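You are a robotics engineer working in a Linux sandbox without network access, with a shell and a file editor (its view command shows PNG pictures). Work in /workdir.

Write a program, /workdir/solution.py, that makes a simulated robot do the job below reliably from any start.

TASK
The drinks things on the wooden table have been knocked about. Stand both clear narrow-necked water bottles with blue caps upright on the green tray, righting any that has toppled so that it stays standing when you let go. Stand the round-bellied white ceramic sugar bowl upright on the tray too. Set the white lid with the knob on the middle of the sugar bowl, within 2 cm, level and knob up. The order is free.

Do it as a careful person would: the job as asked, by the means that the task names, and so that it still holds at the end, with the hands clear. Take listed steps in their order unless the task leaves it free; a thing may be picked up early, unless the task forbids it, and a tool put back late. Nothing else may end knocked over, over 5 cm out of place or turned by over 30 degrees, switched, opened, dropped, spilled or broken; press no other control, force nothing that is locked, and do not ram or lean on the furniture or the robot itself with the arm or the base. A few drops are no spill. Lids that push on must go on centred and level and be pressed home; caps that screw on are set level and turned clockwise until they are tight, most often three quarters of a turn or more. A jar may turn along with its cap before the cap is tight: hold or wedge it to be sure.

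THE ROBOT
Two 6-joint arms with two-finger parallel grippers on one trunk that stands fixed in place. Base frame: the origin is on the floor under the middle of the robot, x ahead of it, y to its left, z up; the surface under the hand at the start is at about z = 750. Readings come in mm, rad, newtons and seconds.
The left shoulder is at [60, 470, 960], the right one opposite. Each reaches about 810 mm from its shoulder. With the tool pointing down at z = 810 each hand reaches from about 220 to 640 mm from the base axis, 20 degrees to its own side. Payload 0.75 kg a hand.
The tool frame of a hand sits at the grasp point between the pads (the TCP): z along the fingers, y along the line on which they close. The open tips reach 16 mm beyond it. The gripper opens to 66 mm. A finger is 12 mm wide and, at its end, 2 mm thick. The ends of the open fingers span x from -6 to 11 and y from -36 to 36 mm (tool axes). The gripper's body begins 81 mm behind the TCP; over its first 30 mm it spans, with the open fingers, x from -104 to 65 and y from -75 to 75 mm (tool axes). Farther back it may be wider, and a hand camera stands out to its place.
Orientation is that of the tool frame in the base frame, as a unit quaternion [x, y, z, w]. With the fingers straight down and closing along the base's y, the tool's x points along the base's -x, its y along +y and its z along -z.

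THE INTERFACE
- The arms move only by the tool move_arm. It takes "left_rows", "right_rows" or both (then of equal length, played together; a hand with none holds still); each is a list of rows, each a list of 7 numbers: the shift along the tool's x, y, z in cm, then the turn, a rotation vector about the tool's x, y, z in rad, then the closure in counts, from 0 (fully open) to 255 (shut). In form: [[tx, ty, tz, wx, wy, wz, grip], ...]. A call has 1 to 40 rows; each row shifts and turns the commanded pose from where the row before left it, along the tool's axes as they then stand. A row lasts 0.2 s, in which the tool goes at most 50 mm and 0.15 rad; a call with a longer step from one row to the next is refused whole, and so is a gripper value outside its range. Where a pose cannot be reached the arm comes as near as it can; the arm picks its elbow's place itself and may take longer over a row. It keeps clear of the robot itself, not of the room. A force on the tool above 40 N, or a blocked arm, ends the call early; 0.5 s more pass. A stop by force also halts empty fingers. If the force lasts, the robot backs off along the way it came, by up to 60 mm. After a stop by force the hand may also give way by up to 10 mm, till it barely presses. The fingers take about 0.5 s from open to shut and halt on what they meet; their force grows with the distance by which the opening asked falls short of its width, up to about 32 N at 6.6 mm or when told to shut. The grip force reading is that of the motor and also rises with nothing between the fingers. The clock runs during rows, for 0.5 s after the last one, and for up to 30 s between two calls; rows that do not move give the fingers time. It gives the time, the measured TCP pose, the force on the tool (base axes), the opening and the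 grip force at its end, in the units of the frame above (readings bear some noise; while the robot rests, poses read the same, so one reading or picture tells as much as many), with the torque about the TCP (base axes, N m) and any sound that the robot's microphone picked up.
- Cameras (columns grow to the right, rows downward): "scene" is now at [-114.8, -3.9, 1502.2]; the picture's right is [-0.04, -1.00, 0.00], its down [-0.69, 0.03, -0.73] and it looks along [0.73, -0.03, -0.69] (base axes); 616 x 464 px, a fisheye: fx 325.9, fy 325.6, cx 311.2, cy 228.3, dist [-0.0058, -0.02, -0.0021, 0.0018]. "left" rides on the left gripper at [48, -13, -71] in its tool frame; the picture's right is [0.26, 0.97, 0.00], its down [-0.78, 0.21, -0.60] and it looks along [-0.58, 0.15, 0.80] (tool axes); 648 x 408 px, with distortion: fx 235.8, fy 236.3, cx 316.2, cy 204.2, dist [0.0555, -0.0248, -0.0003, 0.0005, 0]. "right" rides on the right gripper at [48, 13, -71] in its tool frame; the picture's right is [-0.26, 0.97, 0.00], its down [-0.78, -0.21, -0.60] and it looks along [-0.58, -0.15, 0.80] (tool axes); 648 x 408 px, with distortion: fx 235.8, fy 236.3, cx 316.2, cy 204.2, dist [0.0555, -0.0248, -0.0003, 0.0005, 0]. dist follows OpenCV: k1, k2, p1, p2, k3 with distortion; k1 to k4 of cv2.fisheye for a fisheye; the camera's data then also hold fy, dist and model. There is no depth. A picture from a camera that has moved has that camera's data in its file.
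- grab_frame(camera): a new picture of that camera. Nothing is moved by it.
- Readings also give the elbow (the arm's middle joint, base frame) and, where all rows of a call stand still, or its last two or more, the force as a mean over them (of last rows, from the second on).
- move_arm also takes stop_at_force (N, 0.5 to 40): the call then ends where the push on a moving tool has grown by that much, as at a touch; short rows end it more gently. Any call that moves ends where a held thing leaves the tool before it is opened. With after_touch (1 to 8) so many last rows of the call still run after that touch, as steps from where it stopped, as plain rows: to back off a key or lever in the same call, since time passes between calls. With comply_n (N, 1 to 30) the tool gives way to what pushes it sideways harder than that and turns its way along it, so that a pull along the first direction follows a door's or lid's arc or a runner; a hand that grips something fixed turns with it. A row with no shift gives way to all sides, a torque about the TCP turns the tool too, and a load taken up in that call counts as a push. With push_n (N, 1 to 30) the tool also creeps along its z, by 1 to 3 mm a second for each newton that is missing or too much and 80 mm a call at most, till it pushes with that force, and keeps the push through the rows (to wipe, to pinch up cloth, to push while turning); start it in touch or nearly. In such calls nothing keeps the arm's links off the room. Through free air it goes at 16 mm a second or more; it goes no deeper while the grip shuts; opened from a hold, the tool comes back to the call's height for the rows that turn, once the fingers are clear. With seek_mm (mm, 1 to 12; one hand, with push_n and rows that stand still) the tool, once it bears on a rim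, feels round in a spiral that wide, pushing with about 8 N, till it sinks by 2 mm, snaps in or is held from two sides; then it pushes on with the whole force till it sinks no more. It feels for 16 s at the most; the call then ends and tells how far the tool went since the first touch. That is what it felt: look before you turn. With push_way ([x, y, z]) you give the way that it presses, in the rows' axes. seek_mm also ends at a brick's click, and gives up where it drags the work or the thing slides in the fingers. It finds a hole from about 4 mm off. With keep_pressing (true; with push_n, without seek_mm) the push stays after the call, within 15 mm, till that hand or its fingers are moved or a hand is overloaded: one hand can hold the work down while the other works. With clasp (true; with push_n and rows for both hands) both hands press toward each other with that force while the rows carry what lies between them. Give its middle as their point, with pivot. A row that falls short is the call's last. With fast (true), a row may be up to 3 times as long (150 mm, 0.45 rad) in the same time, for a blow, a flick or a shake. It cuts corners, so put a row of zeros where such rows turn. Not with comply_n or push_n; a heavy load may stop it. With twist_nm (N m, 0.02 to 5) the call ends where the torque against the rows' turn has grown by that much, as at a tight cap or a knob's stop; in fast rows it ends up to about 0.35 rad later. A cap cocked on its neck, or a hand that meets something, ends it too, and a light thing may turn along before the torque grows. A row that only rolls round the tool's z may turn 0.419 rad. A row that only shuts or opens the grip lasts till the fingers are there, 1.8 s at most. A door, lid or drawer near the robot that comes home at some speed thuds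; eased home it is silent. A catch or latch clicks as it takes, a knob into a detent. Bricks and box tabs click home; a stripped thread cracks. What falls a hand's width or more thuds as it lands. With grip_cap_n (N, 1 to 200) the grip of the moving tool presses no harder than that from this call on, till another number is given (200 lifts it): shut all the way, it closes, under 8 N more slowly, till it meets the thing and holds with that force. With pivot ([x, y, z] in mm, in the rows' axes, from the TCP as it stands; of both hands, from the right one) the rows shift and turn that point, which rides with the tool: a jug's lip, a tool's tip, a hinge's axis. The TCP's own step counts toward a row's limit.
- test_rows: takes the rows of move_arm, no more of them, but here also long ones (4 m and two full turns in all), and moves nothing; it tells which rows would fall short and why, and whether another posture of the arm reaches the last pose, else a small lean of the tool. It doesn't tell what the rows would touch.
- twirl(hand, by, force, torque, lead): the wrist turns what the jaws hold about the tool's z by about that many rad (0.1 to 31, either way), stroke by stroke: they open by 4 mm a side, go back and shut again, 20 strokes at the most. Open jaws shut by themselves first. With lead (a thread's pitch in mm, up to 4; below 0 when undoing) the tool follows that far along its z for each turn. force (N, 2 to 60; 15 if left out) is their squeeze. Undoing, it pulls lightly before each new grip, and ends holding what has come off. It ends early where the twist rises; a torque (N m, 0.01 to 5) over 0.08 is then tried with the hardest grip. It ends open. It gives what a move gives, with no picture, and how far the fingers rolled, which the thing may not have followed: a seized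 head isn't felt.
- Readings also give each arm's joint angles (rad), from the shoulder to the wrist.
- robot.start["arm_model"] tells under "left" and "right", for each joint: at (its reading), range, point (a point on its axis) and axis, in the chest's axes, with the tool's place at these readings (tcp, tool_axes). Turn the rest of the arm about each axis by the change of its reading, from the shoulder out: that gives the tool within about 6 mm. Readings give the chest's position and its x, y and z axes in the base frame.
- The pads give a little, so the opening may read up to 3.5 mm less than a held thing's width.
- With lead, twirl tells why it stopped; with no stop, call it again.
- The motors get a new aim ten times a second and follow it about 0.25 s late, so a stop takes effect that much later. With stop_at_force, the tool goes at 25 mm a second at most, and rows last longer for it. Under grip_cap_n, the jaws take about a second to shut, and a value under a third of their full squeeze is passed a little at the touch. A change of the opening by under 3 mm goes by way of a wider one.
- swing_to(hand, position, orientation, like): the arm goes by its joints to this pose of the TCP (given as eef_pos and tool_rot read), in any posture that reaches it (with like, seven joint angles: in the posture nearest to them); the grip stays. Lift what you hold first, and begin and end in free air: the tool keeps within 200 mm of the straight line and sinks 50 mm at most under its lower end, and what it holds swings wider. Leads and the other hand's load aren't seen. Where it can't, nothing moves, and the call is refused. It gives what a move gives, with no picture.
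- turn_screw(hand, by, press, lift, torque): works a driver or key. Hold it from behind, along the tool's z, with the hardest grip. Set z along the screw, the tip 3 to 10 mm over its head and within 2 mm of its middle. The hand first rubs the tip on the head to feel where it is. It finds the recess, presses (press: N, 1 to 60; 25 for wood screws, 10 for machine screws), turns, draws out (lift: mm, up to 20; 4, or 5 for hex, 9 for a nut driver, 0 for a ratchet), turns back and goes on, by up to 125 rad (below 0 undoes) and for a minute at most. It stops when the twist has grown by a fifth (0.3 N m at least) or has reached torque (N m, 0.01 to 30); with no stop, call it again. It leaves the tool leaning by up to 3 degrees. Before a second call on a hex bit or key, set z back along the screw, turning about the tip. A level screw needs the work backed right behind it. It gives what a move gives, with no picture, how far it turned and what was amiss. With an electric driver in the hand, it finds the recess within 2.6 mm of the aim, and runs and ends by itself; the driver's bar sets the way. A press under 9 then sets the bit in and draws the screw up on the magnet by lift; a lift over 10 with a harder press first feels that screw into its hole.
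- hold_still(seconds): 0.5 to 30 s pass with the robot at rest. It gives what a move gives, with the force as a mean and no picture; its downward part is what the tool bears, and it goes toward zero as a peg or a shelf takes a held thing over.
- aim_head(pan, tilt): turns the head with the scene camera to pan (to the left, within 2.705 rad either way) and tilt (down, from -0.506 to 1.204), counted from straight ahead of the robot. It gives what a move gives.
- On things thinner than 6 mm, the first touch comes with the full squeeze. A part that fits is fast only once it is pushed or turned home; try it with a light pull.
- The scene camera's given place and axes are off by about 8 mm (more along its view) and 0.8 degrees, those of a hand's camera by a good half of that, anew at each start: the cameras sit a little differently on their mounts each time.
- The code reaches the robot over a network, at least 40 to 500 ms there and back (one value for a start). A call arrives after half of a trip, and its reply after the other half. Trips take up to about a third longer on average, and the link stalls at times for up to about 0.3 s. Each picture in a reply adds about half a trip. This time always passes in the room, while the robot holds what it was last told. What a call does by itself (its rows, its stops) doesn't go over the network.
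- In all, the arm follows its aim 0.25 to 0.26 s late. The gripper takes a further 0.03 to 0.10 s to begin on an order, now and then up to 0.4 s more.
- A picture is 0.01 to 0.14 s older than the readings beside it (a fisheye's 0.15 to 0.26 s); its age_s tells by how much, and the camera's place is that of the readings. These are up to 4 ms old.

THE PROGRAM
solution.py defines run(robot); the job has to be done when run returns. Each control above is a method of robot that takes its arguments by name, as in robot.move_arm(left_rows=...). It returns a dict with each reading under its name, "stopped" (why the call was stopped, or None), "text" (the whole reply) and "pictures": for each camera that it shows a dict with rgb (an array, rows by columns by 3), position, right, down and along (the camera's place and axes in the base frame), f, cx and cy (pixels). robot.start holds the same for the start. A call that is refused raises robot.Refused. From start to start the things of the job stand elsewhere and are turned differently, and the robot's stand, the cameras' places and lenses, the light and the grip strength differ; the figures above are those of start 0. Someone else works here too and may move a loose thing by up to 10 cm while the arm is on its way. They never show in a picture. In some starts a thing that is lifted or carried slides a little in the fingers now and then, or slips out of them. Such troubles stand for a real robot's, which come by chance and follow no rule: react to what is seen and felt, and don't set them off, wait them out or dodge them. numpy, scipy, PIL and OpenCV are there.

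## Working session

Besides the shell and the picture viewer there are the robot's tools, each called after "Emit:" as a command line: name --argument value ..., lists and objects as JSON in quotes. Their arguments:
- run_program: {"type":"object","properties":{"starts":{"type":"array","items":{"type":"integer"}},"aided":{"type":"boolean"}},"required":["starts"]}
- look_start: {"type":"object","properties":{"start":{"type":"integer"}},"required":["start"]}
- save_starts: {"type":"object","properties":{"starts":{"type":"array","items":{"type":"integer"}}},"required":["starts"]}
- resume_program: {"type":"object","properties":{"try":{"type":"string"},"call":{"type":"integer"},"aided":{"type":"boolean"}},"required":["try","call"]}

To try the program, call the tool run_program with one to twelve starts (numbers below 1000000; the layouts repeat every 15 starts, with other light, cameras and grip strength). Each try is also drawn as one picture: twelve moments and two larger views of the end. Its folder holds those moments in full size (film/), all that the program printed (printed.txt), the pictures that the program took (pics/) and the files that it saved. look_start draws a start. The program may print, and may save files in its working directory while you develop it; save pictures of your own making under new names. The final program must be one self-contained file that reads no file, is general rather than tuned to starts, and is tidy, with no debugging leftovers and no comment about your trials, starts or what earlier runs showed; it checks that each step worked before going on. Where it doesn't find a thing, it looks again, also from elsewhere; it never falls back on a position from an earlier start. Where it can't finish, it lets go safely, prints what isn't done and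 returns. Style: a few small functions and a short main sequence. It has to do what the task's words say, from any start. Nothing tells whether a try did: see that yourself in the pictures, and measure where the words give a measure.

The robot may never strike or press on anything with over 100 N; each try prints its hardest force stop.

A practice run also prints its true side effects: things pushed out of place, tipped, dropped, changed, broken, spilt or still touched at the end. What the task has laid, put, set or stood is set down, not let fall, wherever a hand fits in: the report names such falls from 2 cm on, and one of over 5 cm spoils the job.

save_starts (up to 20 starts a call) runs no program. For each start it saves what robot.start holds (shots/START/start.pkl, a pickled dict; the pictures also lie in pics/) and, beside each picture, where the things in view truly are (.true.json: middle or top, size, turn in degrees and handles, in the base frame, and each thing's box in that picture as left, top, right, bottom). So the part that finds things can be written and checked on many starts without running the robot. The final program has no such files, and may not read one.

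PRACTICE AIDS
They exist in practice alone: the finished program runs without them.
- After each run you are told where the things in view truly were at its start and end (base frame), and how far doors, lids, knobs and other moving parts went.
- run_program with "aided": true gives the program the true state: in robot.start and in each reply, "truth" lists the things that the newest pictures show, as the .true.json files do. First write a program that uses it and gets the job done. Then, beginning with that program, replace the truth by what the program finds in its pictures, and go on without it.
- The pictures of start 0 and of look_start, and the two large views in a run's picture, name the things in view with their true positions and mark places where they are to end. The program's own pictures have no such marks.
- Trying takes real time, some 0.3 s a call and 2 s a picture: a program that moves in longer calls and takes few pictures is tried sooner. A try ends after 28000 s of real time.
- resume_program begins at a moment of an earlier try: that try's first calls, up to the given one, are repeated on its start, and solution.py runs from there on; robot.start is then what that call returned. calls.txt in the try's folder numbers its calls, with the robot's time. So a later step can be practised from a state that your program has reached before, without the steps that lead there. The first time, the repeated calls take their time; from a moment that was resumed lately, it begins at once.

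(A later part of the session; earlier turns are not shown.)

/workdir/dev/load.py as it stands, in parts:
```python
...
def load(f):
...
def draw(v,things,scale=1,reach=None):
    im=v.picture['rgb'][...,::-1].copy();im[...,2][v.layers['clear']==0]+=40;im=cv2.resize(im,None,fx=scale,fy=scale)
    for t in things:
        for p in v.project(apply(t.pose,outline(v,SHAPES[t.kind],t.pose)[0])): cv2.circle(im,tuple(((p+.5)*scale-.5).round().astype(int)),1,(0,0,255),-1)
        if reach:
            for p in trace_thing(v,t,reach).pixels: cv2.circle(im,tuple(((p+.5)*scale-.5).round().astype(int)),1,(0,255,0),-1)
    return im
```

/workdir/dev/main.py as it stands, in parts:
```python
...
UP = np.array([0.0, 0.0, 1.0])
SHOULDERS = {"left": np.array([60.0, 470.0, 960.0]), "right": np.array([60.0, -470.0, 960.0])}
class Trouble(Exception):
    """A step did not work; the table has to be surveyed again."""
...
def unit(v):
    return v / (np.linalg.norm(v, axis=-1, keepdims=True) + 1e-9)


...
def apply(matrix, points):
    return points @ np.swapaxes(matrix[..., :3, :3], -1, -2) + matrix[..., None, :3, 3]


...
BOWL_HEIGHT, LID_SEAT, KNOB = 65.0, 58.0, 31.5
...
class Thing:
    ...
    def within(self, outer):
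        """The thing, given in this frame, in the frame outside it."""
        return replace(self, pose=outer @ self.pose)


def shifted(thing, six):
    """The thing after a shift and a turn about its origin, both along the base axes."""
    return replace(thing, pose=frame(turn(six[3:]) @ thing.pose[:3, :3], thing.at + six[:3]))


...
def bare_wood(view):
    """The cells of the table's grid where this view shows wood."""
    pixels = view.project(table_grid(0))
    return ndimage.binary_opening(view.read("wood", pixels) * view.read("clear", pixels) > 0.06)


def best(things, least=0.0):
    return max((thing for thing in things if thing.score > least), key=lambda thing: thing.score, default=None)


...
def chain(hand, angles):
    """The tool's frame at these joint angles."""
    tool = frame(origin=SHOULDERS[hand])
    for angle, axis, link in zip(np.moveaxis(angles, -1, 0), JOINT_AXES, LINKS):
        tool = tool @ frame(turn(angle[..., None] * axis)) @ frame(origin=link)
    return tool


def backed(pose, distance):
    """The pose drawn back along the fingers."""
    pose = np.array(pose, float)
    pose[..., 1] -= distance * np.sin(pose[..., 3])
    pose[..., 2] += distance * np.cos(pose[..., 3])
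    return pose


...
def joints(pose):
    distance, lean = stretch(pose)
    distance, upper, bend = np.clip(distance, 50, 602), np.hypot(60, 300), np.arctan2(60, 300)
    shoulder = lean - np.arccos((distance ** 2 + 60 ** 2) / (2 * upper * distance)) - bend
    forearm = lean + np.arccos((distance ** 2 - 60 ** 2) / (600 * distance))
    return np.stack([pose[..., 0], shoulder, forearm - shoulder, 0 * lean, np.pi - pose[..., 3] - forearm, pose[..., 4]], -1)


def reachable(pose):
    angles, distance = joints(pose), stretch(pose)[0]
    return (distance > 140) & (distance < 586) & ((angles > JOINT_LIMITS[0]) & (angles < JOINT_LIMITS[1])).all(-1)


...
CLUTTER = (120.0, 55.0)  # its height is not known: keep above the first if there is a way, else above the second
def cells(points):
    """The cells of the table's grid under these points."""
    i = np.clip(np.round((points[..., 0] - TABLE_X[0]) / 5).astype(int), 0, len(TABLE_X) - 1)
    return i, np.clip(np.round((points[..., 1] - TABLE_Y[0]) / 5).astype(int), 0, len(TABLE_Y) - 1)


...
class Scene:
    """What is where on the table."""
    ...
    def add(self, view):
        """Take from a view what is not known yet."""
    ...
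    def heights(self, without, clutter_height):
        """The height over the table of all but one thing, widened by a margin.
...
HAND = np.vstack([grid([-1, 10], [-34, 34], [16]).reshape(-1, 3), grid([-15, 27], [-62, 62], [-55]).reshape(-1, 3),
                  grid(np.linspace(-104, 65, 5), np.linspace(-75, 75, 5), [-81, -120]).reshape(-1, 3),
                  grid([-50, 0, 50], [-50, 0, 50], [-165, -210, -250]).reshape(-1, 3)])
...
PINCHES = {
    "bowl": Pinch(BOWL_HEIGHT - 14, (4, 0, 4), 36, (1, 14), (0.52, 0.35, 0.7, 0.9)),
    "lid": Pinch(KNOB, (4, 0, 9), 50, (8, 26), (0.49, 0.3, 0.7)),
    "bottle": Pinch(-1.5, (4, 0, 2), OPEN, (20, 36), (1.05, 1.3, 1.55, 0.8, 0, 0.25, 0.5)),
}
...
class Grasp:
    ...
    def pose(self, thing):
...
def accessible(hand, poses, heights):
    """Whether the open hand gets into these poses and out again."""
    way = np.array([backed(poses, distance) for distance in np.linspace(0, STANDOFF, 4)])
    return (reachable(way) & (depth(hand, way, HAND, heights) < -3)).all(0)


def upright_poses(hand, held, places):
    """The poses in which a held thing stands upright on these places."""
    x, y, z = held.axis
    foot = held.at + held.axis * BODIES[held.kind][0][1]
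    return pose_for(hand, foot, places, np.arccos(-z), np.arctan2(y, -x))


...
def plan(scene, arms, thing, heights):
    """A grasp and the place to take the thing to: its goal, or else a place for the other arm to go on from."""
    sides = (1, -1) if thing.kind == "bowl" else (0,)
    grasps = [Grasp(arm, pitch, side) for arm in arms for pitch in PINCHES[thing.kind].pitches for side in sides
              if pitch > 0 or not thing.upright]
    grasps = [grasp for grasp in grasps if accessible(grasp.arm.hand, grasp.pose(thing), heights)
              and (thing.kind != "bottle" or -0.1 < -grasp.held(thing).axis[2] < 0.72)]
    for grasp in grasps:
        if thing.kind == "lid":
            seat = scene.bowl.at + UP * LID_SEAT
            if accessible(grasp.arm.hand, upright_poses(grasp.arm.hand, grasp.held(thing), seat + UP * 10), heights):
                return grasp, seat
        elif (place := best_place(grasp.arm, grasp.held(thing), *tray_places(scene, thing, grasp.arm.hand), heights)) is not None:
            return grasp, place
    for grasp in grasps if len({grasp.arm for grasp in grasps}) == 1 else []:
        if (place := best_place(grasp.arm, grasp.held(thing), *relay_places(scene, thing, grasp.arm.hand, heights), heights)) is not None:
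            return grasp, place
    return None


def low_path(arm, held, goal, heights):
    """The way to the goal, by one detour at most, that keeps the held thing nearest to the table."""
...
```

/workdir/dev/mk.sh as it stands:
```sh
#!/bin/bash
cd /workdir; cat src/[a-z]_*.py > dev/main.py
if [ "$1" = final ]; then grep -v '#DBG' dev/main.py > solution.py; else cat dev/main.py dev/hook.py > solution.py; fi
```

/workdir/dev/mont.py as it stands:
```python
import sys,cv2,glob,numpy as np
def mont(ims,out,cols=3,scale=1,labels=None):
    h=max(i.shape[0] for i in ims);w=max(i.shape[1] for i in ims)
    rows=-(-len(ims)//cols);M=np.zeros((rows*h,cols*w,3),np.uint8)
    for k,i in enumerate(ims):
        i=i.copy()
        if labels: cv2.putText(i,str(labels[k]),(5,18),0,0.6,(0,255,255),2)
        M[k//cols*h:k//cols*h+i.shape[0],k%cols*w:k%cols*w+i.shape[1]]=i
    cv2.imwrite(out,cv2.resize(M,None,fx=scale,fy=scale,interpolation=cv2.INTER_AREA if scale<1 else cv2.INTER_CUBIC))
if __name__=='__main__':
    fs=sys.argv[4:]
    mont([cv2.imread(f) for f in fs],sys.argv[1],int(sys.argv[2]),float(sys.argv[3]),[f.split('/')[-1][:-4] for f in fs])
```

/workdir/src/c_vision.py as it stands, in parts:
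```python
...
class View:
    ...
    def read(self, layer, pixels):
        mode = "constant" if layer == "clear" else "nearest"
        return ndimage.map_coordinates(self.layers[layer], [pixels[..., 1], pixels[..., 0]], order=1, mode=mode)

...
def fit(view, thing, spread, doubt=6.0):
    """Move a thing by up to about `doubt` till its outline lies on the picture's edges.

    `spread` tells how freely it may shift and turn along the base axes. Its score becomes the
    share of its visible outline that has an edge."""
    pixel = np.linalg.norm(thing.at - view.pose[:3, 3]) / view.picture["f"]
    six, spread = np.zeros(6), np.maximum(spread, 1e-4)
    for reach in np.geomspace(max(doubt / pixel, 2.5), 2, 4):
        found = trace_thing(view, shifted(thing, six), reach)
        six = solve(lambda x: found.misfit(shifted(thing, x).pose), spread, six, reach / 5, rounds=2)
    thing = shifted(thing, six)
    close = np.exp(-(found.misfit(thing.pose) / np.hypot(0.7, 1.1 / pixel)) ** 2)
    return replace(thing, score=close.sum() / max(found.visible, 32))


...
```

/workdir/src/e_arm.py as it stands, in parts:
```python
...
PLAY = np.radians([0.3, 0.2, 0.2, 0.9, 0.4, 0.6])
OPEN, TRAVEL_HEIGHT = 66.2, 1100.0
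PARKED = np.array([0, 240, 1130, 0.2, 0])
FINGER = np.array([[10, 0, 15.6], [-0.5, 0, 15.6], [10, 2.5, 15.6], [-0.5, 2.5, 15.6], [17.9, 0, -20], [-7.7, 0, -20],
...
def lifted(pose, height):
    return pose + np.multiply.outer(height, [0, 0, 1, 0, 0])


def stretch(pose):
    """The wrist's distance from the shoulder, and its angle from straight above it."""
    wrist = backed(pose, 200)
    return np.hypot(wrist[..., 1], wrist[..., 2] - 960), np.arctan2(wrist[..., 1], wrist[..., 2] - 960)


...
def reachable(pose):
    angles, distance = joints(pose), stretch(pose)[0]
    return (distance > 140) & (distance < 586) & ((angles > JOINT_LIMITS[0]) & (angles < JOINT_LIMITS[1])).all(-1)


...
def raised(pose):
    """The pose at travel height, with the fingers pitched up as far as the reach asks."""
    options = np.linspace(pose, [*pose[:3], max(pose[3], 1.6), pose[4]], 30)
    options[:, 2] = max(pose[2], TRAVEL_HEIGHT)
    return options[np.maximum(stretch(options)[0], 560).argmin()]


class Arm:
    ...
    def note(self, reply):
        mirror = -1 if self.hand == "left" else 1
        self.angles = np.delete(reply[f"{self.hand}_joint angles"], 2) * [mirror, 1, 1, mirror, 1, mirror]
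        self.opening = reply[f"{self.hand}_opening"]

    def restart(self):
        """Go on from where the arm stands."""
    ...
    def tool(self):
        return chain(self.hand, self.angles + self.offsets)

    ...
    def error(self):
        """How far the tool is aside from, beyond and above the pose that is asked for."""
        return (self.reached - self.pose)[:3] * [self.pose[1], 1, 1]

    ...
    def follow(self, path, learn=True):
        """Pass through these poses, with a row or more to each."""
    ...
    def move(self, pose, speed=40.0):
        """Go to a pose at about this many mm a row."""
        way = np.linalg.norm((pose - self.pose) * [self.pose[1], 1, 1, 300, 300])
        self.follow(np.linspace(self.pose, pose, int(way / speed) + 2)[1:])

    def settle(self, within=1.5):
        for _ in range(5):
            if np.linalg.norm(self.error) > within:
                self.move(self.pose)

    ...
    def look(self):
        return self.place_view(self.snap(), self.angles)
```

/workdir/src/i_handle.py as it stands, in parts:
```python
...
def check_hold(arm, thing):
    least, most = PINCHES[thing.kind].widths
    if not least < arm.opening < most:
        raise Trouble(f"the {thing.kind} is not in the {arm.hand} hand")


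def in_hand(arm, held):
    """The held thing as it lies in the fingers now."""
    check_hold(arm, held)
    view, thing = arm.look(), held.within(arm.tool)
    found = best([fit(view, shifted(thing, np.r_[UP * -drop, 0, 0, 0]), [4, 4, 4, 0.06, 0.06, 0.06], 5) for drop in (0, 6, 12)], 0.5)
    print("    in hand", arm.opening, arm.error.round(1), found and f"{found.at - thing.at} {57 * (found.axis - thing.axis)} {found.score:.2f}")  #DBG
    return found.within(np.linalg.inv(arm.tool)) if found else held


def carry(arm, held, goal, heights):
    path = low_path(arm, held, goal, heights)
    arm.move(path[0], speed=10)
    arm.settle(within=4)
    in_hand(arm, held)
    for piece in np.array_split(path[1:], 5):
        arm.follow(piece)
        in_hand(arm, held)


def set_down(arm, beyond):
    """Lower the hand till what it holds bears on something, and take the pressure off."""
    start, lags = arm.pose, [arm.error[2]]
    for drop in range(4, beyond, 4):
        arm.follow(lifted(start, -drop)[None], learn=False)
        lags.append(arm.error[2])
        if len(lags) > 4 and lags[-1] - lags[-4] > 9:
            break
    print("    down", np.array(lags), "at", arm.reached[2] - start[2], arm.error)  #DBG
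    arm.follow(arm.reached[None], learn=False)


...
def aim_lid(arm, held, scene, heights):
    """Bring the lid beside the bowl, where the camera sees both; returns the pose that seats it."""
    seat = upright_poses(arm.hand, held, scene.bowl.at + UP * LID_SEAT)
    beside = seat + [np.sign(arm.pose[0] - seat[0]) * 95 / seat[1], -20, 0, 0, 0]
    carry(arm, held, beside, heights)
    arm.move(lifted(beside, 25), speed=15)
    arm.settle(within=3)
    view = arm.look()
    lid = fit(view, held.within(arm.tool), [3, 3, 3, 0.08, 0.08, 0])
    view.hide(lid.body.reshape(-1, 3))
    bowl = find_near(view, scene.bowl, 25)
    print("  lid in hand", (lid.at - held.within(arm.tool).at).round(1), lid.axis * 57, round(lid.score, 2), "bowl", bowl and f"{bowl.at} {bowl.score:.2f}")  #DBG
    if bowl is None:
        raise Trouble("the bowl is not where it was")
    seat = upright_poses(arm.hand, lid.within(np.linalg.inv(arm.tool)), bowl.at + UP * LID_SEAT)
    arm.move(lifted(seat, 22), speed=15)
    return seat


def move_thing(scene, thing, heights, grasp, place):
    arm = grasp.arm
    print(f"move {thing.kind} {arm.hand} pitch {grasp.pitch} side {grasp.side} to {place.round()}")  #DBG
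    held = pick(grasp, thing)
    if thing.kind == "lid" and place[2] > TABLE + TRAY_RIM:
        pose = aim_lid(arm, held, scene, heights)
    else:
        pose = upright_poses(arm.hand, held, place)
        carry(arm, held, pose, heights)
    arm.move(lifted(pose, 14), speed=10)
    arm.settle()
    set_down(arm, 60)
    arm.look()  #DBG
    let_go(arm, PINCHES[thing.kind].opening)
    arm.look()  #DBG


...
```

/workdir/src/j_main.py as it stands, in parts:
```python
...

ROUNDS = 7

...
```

```bash
cd /workdir; python - <<'E'
import re
def sub(f,a,b,n=1):
    s=open(f).read(); assert a in s,(f,a); open(f,'w').write(s.replace(a,b) if n==0 else s.replace(a,b,n))
sub('src/c_vision.py',"close.sum() / max(found.visible, 32))","close.sum() / max(found.visible, np.clip(32 * pixel, 10, 32)))")
sub('src/e_arm.py',"(distance < 586)","(distance < STRETCH)")
sub('src/e_arm.py',"OPEN, TRAVEL_HEIGHT = 66.2, 1100.0","OPEN, TRAVEL_HEIGHT = 66.2, 1100.0\nSTRETCH = 556.0  # in a straighter arm the joints' friction reads as a force that stops it")
sub('src/e_arm.py',"stretch(options)[0], 560)","stretch(options)[0], STRETCH - 10)")
sub('src/e_arm.py',"for _ in range(5):\n            if np.linalg","for _ in range(8):\n            if np.linalg")
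sub('src/j_main.py',"ROUNDS = 7","ROUNDS = 12")
s=open('src/i_handle.py').read()
a=s.index('def in_hand');b=s.index('def set_down')
s=s[:a]+'''def in_hand(arm, held):
    """The held thing as it lies in the fingers now; the very same one if it has not slid."""
    check_hold(arm, held)
    view, thing = arm.look(), held.within(arm.tool)
    found = best([fit(view, shifted(thing, np.r_[UP * -drop, 0, 0, 0]), [4, 4, 4, 0.06, 0.06, 0.06], 5) for drop in (0, 6, 12)], 0.5)
    print("    in hand", arm.opening, arm.error.round(1), "F", arm.force, "D", stretch(arm.pose)[0].round(), found and f"{found.at - thing.at} {57 * (found.axis - thing.axis)} {found.score:.2f}")  #DBG
    if found and (np.linalg.norm(found.at - thing.at) > 4 or np.linalg.norm(found.axis - thing.axis) > 0.07):
        return found.within(np.linalg.inv(arm.tool))
    return held


def carry(arm, held, place, heights):
    """Carry a thing low over the table till it hangs upright over a place; returns it as it is held then."""
    for _ in range(6):
        path, planned = low_path(arm, held, upright_poses(arm.hand, held, place), heights), held
        arm.move(path[0], speed=10)
        arm.settle(within=4)
        for piece in np.array_split(path[1:], 5):
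            arm.follow(piece)
            if (held := in_hand(arm, held)) is not planned:
                break
        else:
            return held
    raise Trouble(f"the {held.kind} keeps sliding")


'''+s[b:]
s=s.replace('''    seat = upright_poses(arm.hand, held, scene.bowl.at + UP * LID_SEAT)
    beside = seat + [np.sign(arm.pose[0] - seat[0]) * 95 / seat[1], -20, 0, 0, 0]
    carry(arm, held, beside, heights)
    arm.move(lifted(beside, 25), speed=15)
''','''    seat = scene.bowl.at + UP * LID_SEAT
    outward = unit((seat - SHOULDERS[arm.hand]) * [1, 1, 0])
    across = np.cross(UP, outward)
    beside = seat - 20 * outward + 95 * across * np.sign(across @ (arm.tool[:3, 3] - seat))
    held = carry(arm, held, beside, heights)
    arm.move(lifted(upright_poses(arm.hand, held, beside), 25), speed=15)
''')
s=s.replace('''        pose = upright_poses(arm.hand, held, place)
        carry(arm, held, pose, heights)
''','''        pose = upright_poses(arm.hand, carry(arm, held, place, heights), place)
''')
open('src/i_handle.py','w').write(s)
sub('src/e_arm.py','''        self.opening = reply[f"{self.hand}_opening"]
''','''        self.opening = reply[f"{self.hand}_opening"]
        self.force = np.round(reply[f"{self.hand}_wrist_force"])  #DBG
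''')
E
dev/mk.sh; python dev/t_plan.py
```

```text
calib [[-1.5, -1.0, 1.5, 3.2, -1.5, -2.3], [-0.3, 0.1, -0.1, 1.9, 0.7, 0.9]] [100, 100, 94, 91, 98, 89, 87, 93, 94]
runs/005_start1/log.pkl [] [array([ 276.9, -173.4,  959.5]), array([ 339.8, -149.9,  782. ])]
   bowl 120.0 left 0.52 1 [510. 350. 754.]  path: lift 22.0 length 207.0 cost 42.0
   lid 120.0 left 0.49 0 [510. 350. 812.]  path: lift 69.0 length 306.0 cost 120.0
   bottle 120.0 left 1.05 0 [580. 210. 754.]  path: lift 64.0 length 525.0 cost 137.0
stuck
2.7827694416046143
calib [[-1.3, -0.1, 0.4, 0.9, -2.8, 1.1], [0.1, 0.8, -0.4, -2.1, 1.6, -0.1]] [99, 100, 93, 97, 96, 99, 88, 97, 93]
runs/005_start10/log.pkl [] [array([ 317.2, -191.3,  959.5]), array([ 347.7, -156. ,  782. ])]
   bowl 120.0 left 0.52 1 [550. 220. 754.]  path: lift 22.0 length 239.0 cost 44.0
   lid 120.0 left 0.3 0 [550. 220. 812.]  path: lift 69.0 length 247.0 cost 112.0
   bottle 120.0 left 1.05 0 [700. 200. 754.]  path: lift 64.0 length 588.0 cost 155.0
stuck
3.032193660736084
calib [[0.4, -0.9, 1.4, -1.7, -0.6, -1.1], [0.3, -0.0, 0.4, 0.1, -0.4, -0.1]] [100, 100, 95, 100, 100, 94, 91, 88, 90]
runs/005_start11/log.pkl [] [array([ 363.3, -136.8,  959.5]), array([ 432.4, -148. ,  782. ])]
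   bowl 120.0 left 0.52 -1 [580. 270. 754.]  path: lift 22.0 length 307.0 cost 49.0
   lid 120.0 left 0.49 0 [580. 270. 812.]  path: lift 69.0 length 275.0 cost 112.0
   bottle 120.0 left 1.05 0 [730. 290. 754.]  path: lift 64.0 length 581.0 cost 148.0
stuck
4.8095948696136475
calib [[0.6, -0.9, 1.8, -3.0, -1.6, 1.0], [-0.6, -0.0, 0.2, 1.3, 0.8, -2.0]] [95, 100, 96, 98, 96, 97, 96, 96, 96]
runs/005_start3/log.pkl [] [array([ 237.7, -333.1,  959.5]), array([ 340. , -202.9,  782. ])]
   bowl 120.0 left 0.52 1 [540. 200. 754.]  path: lift 22.0 length 266.0 cost 46.0
   lid 120.0 left 0.49 0 [540. 200. 812.]  path: lift 69.0 length 248.0 cost 110.0
   bottle 120.0 right 0.8 0 [ 450. -100.  750.]  path: lift 64.0 length 317.0 cost 111.0
   bottle 120.0 left 1.05 0 [690. 240. 754.]  path: lift 22.0 length 433.0 cost 59.0
   bottle 55.0 right 0 0 [560.  50. 754.]  path: lift 22.0 length 359.0 cost 50.0
4.778355836868286
calib [[0.5, -1.5, 1.9, -1.9, -1.1, -3.1], [0.0, 0.4, -0.7, 0.8, 1.5, -0.7]] [96, 98, 96, 89, 98, 95, 88, 94, 91]
runs/005_start6/log.pkl [] [array([ 226.5, -195.9,  959.5]), array([ 339.9, -150.3,  782. ])]
   bowl 120.0 left 0.52 1 [520. 200. 754.]  path: lift 22.0 length 234.0 cost 46.0
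   lid 120.0 left 0.49 0 [520. 200. 812.]  path: lift 69.0 length 211.0 cost 109.0
   bottle 120.0 left 1.05 0 [670. 200. 754.]  path: lift 64.0 length 615.0 cost 151.0
   bottle 55.0 right 0 0 [500.  50. 754.]  path: lift 22.0 length 268.0 cost 43.0
4.3045361042022705
calib [[0.5, -1.2, 1.3, -1.0, -1.2, -1.7], [0.9, 0.9, -0.8, -1.8, -0.5, 2.1]] [94, 99, 94, 97, 98, 100, 98, 89, 94]
runs/005_start9/log.pkl [] [array([273.6, -38.9, 959.5]), array([345.3, -98.9, 782. ])]
   bowl 120.0 left 0.52 1 [540. 280. 754.]  path: lift 22.0 length 280.0 cost 47.0
   lid 120.0 left 0.49 0 [540. 280. 812.]  path: lift 69.0 length 230.0 cost 109.0
   bottle 120.0 left 1.05 0 [690. 290. 754.]  path: lift 64.0 length 550.0 cost 144.0
   bottle 55.0 right 0 0 [360.  40. 750.]  path: lift 45.0 length 174.0 cost 60.0
   bottle 120.0 left 1.05 0 [570. 140. 754.]  path: lift 22.0 length 233.0 cost 44.0
4.280940294265747
```

```bash
cd /workdir; cat > dev/t_dbg.py <<'E'
from load import *
for f in ['runs/005_start1/log.pkl','runs/005_start11/log.pkl']:
    ov,shots,arms,truth=load(f)
    sc=Scene(ov,np.any([bare_wood(v) for _,_,v in shots],0))
    for _,_,v in shots[4:]+shots[:4]:
        if sc.missing: sc.add(v)
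    b=[b for b in sc.bottles if not b.upright][0];print(b.at,b.axis)
    for keep in (1,0):
      if not keep: sc.bottles=[b]
      for c in CLUTTER:
        H=sc.heights(b,c)
        for a in arms.values():
            for p in PINCHES['bottle'].pitches:
                g=Grasp(a,p,0);po=g.pose(b)
                if accessible(a.hand,po,H): print(keep,c,a.hand,p,po,g.held(b).axis)
E
python dev/t_dbg.py
```

```text
calib [[-1.5, -1.0, 1.5, 3.2, -1.5, -2.3], [-0.3, 0.1, -0.1, 1.9, 0.7, 0.9]] [100, 100, 94, 91, 98, 89, 87, 93, 94]
[ 339.8 -149.9  782. ] [ 0. -1.  0.]
calib [[0.4, -0.9, 1.4, -1.7, -0.6, -1.1], [0.3, -0.0, 0.4, 0.1, -0.4, -0.1]] [100, 100, 95, 100, 100, 94, 91, 88, 90]
[ 432.4 -148.   782. ] [ 0.1 -1.  -0. ]
```

```bash
cd /workdir; cat >> dev/t_dbg.py <<'E'
    for p in (0,.25,.5):
        g=Grasp(arms['right'],p,0);po=g.pose(b);way=np.array([backed(po,d) for d in np.linspace(0,90,4)])
        P=apply(chain('right',joints(way)),HAND);d=H[cells(P)]+750-P[...,2];k=np.unravel_index(d.argmax(),d.shape)
        print(p,po,reachable(way),stretch(way)[0],d.max(1),HAND[k[1]],P[k])
    cv2.imwrite('v/h%s.png'%f[14:16].strip('/'),np.hstack([cv2.resize(cv2.applyColorMap(np.clip(H*2,0,255).astype(np.uint8),cv2.COLORMAP_JET)[::-1,::-1],(616,464),interpolation=0),draw(ov,sc.things)]))
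E
python dev/t_dbg.py; python -c "
import cv2,numpy as np
cv2.imwrite('/workdir/v/a.png',np.vstack([cv2.imread('/workdir/v/h1.png'),cv2.imread('/workdir/v/h11.png')]))"
```

```text
calib [[-1.5, -1.0, 1.5, 3.2, -1.5, -2.3], [-0.3, 0.1, -0.1, 1.9, 0.7, 0.9]] [100, 100, 94, 91, 98, 89, 87, 93, 94]
[ 339.8 -149.9  782. ] [ 0. -1.  0.]
0 [  0.8 423.3 784.    0.    2.4] [ True  True  True  True] [424.  426.7 431.5 438.4] [ 37.   7. -23. -53.] [ -1. -34.  16.] [ 305.9 -154.5  768. ]
0.25 [  0.8 422.9 783.2   0.2   2.4] [ True  True  True  True] [373.8 368.9 366.4 366.3] [ 43.3  14.2 -14.8 -43.9] [ -1. -34.  16.] [ 308.8 -151.8  761.7]
0.5 [  0.8 422.8 782.4   0.5   2.3] [ True  True  True  True] [327.  313.5 302.4 294. ] [ 48.8  22.5  -3.8 -30.2] [ -1. -34.  16.] [ 313.1 -149.   756.2]
calib [[0.4, -0.9, 1.4, -1.7, -0.6, -1.1], [0.3, -0.0, 0.4, 0.1, -0.4, -0.1]] [100, 100, 95, 100, 100, 94, 91, 88, 90]
[ 432.4 -148.   782. ] [ 0.1 -1.  -0. ]
0 [  0.7 490.9 784.    0.    2.1] [ True  True  True  True] [491.5 493.9 498.1 504. ] [ 37.   7. -23. -53.] [ -1. -34.  16.] [ 399.2 -156.1  768. ]
0.25 [  0.7 490.5 783.4   0.2   2.1] [ True  True  True  True] [441.4 436.1 432.8 431.6] [ 44.4  15.3 -13.8 -42.8] [ -1. -34.  16.] [ 402.7 -153.7  760.6]
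0.5 [  0.7 490.4 782.8   0.5   2.1] [ True  True  True  True] [394.5 380.9 369.3 359.8] [ 50.7  24.3  -2.  -28.3] [ -1. -34.  16.] [ 407.9 -151.1  754.3]
```

View /workdir/v/a.png

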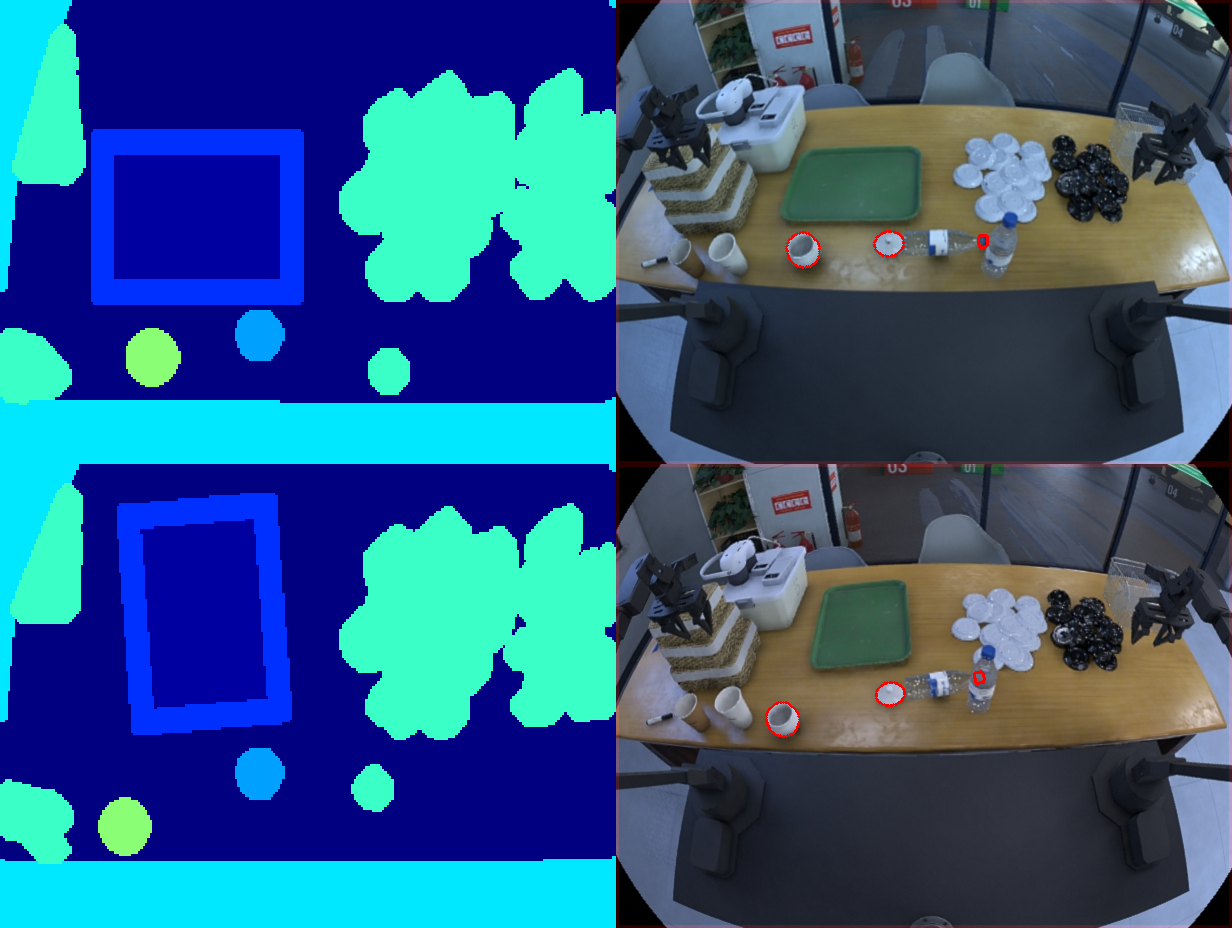

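Emit:
run_program --starts '[1,3,9]'

```text
start 1: the program ran to its end; ended at 1091 s after 537 calls; force stops 4, the hardest at 40 N; side effects: none; picture: runs/008_start1/film.png
truly, at the start (base frame, mm): water bottle middle [340.0, -50.0, 782.0], turned 1.0 degrees; canteen tray top [582.0, 230.0, 754.0], turned 90.0 degrees; water bottle middle [281.0, -176.0, 856.0], turned 42.0 degrees; sugar bowl middle [308.0, 323.0, 782.0], turned 153.0 degrees; sugar bowl lid middle [351.0, 98.0, 768.0], turned -90.0 degrees; lid middle [281.0, -176.0, 960.0], turned 42.0 degrees; lid middle [343.0, -153.0, 782.0], turned 1.0 degrees; paper cup middle [270.0, 540.0, 805.0], turned -110.0 degrees; small basket lid middle [500.0, 746.0, 1036.0], turned -88.0 degrees; near box clip middle [624.0, 602.0, 911.0], turned to -0.0 degrees (shut 0.0, open 100.0); small lidded basket middle [500.0, 746.0, 992.0], turned -88.0 degrees; medium basket lid middle [500.0, 738.0, 948.0], turned -94.0 degrees; cup lid middle [478.0, -190.0, 765.0], turned -68.0 degrees; cup lid middle [478.0, -190.0, 759.0], turned 75.0 degrees; medium lidded basket middle [500.0, 738.0, 898.0], turned -94.0 degrees; cup lid middle [481.0, -252.0, 782.0], turned -161.0 degrees
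truly, at the end (base frame, mm): water bottle middle [496.0, 89.0, 860.0], turned 66.0 degrees; canteen tray top [582.0, 230.0, 754.0], turned 90.0 degrees; water bottle middle [580.0, 210.0, 860.0], turned 86.0 degrees; sugar bowl middle [516.0, 347.0, 786.0], turned 163.0 degrees; sugar bowl lid middle [517.0, 347.0, 830.0], turned -57.0 degrees; paper cup middle [270.0, 540.0, 805.0], turned -110.0 degrees; small basket lid middle [500.0, 746.0, 1036.0], turned -88.0 degrees; small lidded basket middle [500.0, 746.0, 992.0], turned -88.0 degrees; medium basket lid middle [500.0, 738.0, 948.0], turned -94.0 degrees; cup lid middle [478.0, -485.0, 765.0], turned -110.0 degrees; cup lid middle [478.0, -485.0, 759.0], turned -83.0 degrees; paper cup middle [250.0, 700.0, 805.0], turned -90.0 degrees; cup lid middle [507.0, -578.0, 782.0], turned -75.0 degrees; cup lid middle [560.0, -510.0, 801.0], turned -154.0 degrees; medium lidded basket middle [500.0, 738.0, 898.0], turned -94.0 degrees; near box clip middle [624.0, 602.0, 911.0], turned to -0.0 degrees (shut 0.0, open 100.0)
truly, parts that move: near box clip turns from 0 (shut) to 100 (open) degrees: -0 at the start, -0 to -0 on the way, -0 at the end
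moves|['bowll', 'lidr', 'lidl', 'bottl', 'bottl', 'bottl', 'bottl', 'bottl', 'bottr']|Trouble: the lid is not where it was|Trouble: the left arm stopped short: stopped in row 2 (left hand): the force on the tool p|Trouble: the left arm stopped short: stopped in row 2 (left hand): the force on the tool p|Trouble: the left arm stopped short: stopped in row 2 (left hand): the force on the tool p|Trouble: the left arm stopped short: stopped in row 13 (left hand): the force on the tool |Traceback (most recent call last):|AttributeError: 'NoneType' object has no attribute 'at'

start 3: the program ran to its end; ended at 773 s after 406 calls; force stops 0; side effects: none; picture: runs/008_start3/film.png
truly, at the start (base frame, mm): water bottle middle [340.0, -100.0, 782.0], turned 1.0 degrees; canteen tray top [679.0, 165.0, 754.0], turned 14.0 degrees; water bottle middle [241.0, -334.0, 856.0], turned -161.0 degrees; sugar bowl middle [280.0, 215.0, 782.0], turned 166.0 degrees; sugar bowl lid middle [351.0, 48.0, 768.0], turned -90.0 degrees; lid middle [343.0, -203.0, 782.0], turned 1.0 degrees; lid middle [241.0, -334.0, 960.0], turned -161.0 degrees; cup lid middle [478.0, -240.0, 765.0], turned -68.0 degrees; cup lid middle [478.0, -240.0, 759.0], turned 75.0 degrees; cup lid middle [481.0, -302.0, 782.0], turned -161.0 degrees; cup lid middle [609.0, -183.0, 765.0], turned -143.0 degrees; paper cup middle [270.0, 490.0, 805.0], turned -110.0 degrees; cup lid middle [609.0, -183.0, 759.0], turned 141.0 degrees; cup lid middle [567.0, -266.0, 771.0], turned -166.0 degrees; cup lid middle [478.0, -335.0, 759.0], turned 123.0 degrees; cup lid middle [582.0, -324.0, 799.0], turned -157.0 degrees
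truly, at the end (base frame, mm): water bottle middle [581.0, 60.0, 860.0], turned 66.0 degrees; canteen tray top [679.0, 165.0, 754.0], turned 14.0 degrees; water bottle middle [706.0, 244.0, 860.0], turned -98.0 degrees; sugar bowl middle [550.0, 202.0, 786.0], turned -178.0 degrees; sugar bowl lid middle [550.0, 201.0, 830.0], turned -66.0 degrees; small basket lid middle [500.0, 696.0, 1036.0], turned -88.0 degrees; small lidded basket middle [500.0, 696.0, 992.0], turned -88.0 degrees; paper cup middle [270.0, 490.0, 805.0], turned -110.0 degrees; medium basket lid middle [500.0, 688.0, 948.0], turned -94.0 degrees; paper cup middle [250.0, 650.0, 805.0], turned -90.0 degrees; medium lidded basket middle [500.0, 688.0, 898.0], turned -94.0 degrees; near box clip middle [624.0, 552.0, 911.0], turned to -0.0 degrees (shut 0.0, open 100.0); large basket lid middle [500.0, 680.0, 849.0], turned -87.0 degrees; cup lid middle [478.0, -535.0, 765.0], turned -110.0 degrees; cup lid middle [478.0, -535.0, 759.0], turned -83.0 degrees; cup lid middle [560.0, -560.0, 801.0], turned -154.0 degrees
truly, parts that move: near box clip turns from 0 (shut) to 100 (open) degrees: -0 at the start, -0 to -0 on the way, -0 at the end
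moves|['bowll', 'lidl', 'bottr', 'bottl', 'bottl', 'bottl', 'bottr', 'bottl']|Trouble: the left arm stopped short: out of reach|Trouble: the left arm stopped short: out of reach|Trouble: the bottle keeps sliding

start 9: the program ran to its end; ended at 830 s after 375 calls; force stops 0; side effects: none; picture: runs/008_start9/film.png
truly, at the start (base frame, mm): water bottle middle [340.0, 0.0, 782.0], turned 1.0 degrees; canteen tray top [678.0, 219.0, 754.0], turned -173.0 degrees; water bottle middle [272.0, -43.0, 856.0], turned -72.0 degrees; sugar bowl middle [274.0, 359.0, 782.0], turned -7.0 degrees; sugar bowl lid middle [351.0, 148.0, 768.0], turned -90.0 degrees; lid middle [272.0, -43.0, 960.0], turned -72.0 degrees; lid middle [343.0, -103.0, 782.0], turned 1.0 degrees; cup lid middle [478.0, -140.0, 765.0], turned -68.0 degrees; cup lid middle [478.0, -140.0, 759.0], turned 75.0 degrees; cup lid middle [481.0, -202.0, 782.0], turned -161.0 degrees; cup lid middle [478.0, -235.0, 759.0], turned 123.0 degrees; paper cup middle [270.0, 590.0, 805.0], turned -110.0 degrees; cup lid middle [567.0, -166.0, 771.0], turned -166.0 degrees; cup lid middle [609.0, -83.0, 765.0], turned -143.0 degrees; cup lid middle [609.0, -83.0, 759.0], turned 141.0 degrees; cup lid middle [582.0, -224.0, 799.0], turned -157.0 degrees
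truly, at the end (base frame, mm): water bottle middle [552.0, 109.0, 860.0], turned 94.0 degrees; canteen tray top [678.0, 218.0, 754.0], turned -173.0 degrees; water bottle middle [705.0, 292.0, 860.0], turned -25.0 degrees; sugar bowl middle [559.0, 261.0, 786.0], turned -13.0 degrees; sugar bowl lid middle [560.0, 261.0, 830.0], turned -65.0 degrees; paper cup middle [270.0, 590.0, 805.0], turned -110.0 degrees; small basket lid middle [500.0, 796.0, 1036.0], turned -88.0 degrees; cup lid middle [478.0, -435.0, 765.0], turned -110.0 degrees; cup lid middle [507.0, -528.0, 782.0], turned -75.0 degrees; small lidded basket middle [500.0, 796.0, 992.0], turned -88.0 degrees; cup lid middle [478.0, -435.0, 759.0], turned -83.0 degrees; medium basket lid middle [500.0, 788.0, 948.0], turned -94.0 degrees; cup lid middle [478.0, -551.0, 759.0], turned -41.0 degrees; cup lid middle [560.0, -460.0, 801.0], turned -154.0 degrees; near box clip middle [624.0, 652.0, 911.0], turned to -0.0 degrees (shut 0.0, open 100.0); paper cup middle [250.0, 750.0, 805.0], turned -90.0 degrees
truly, parts that move: near box clip turns from 0 (shut) to 100 (open) degrees: -0 at the start, -0 to -0 on the way, -0 at the end
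moves|['bowll', 'lidl', 'bottl', 'bottr', 'bottl']
```

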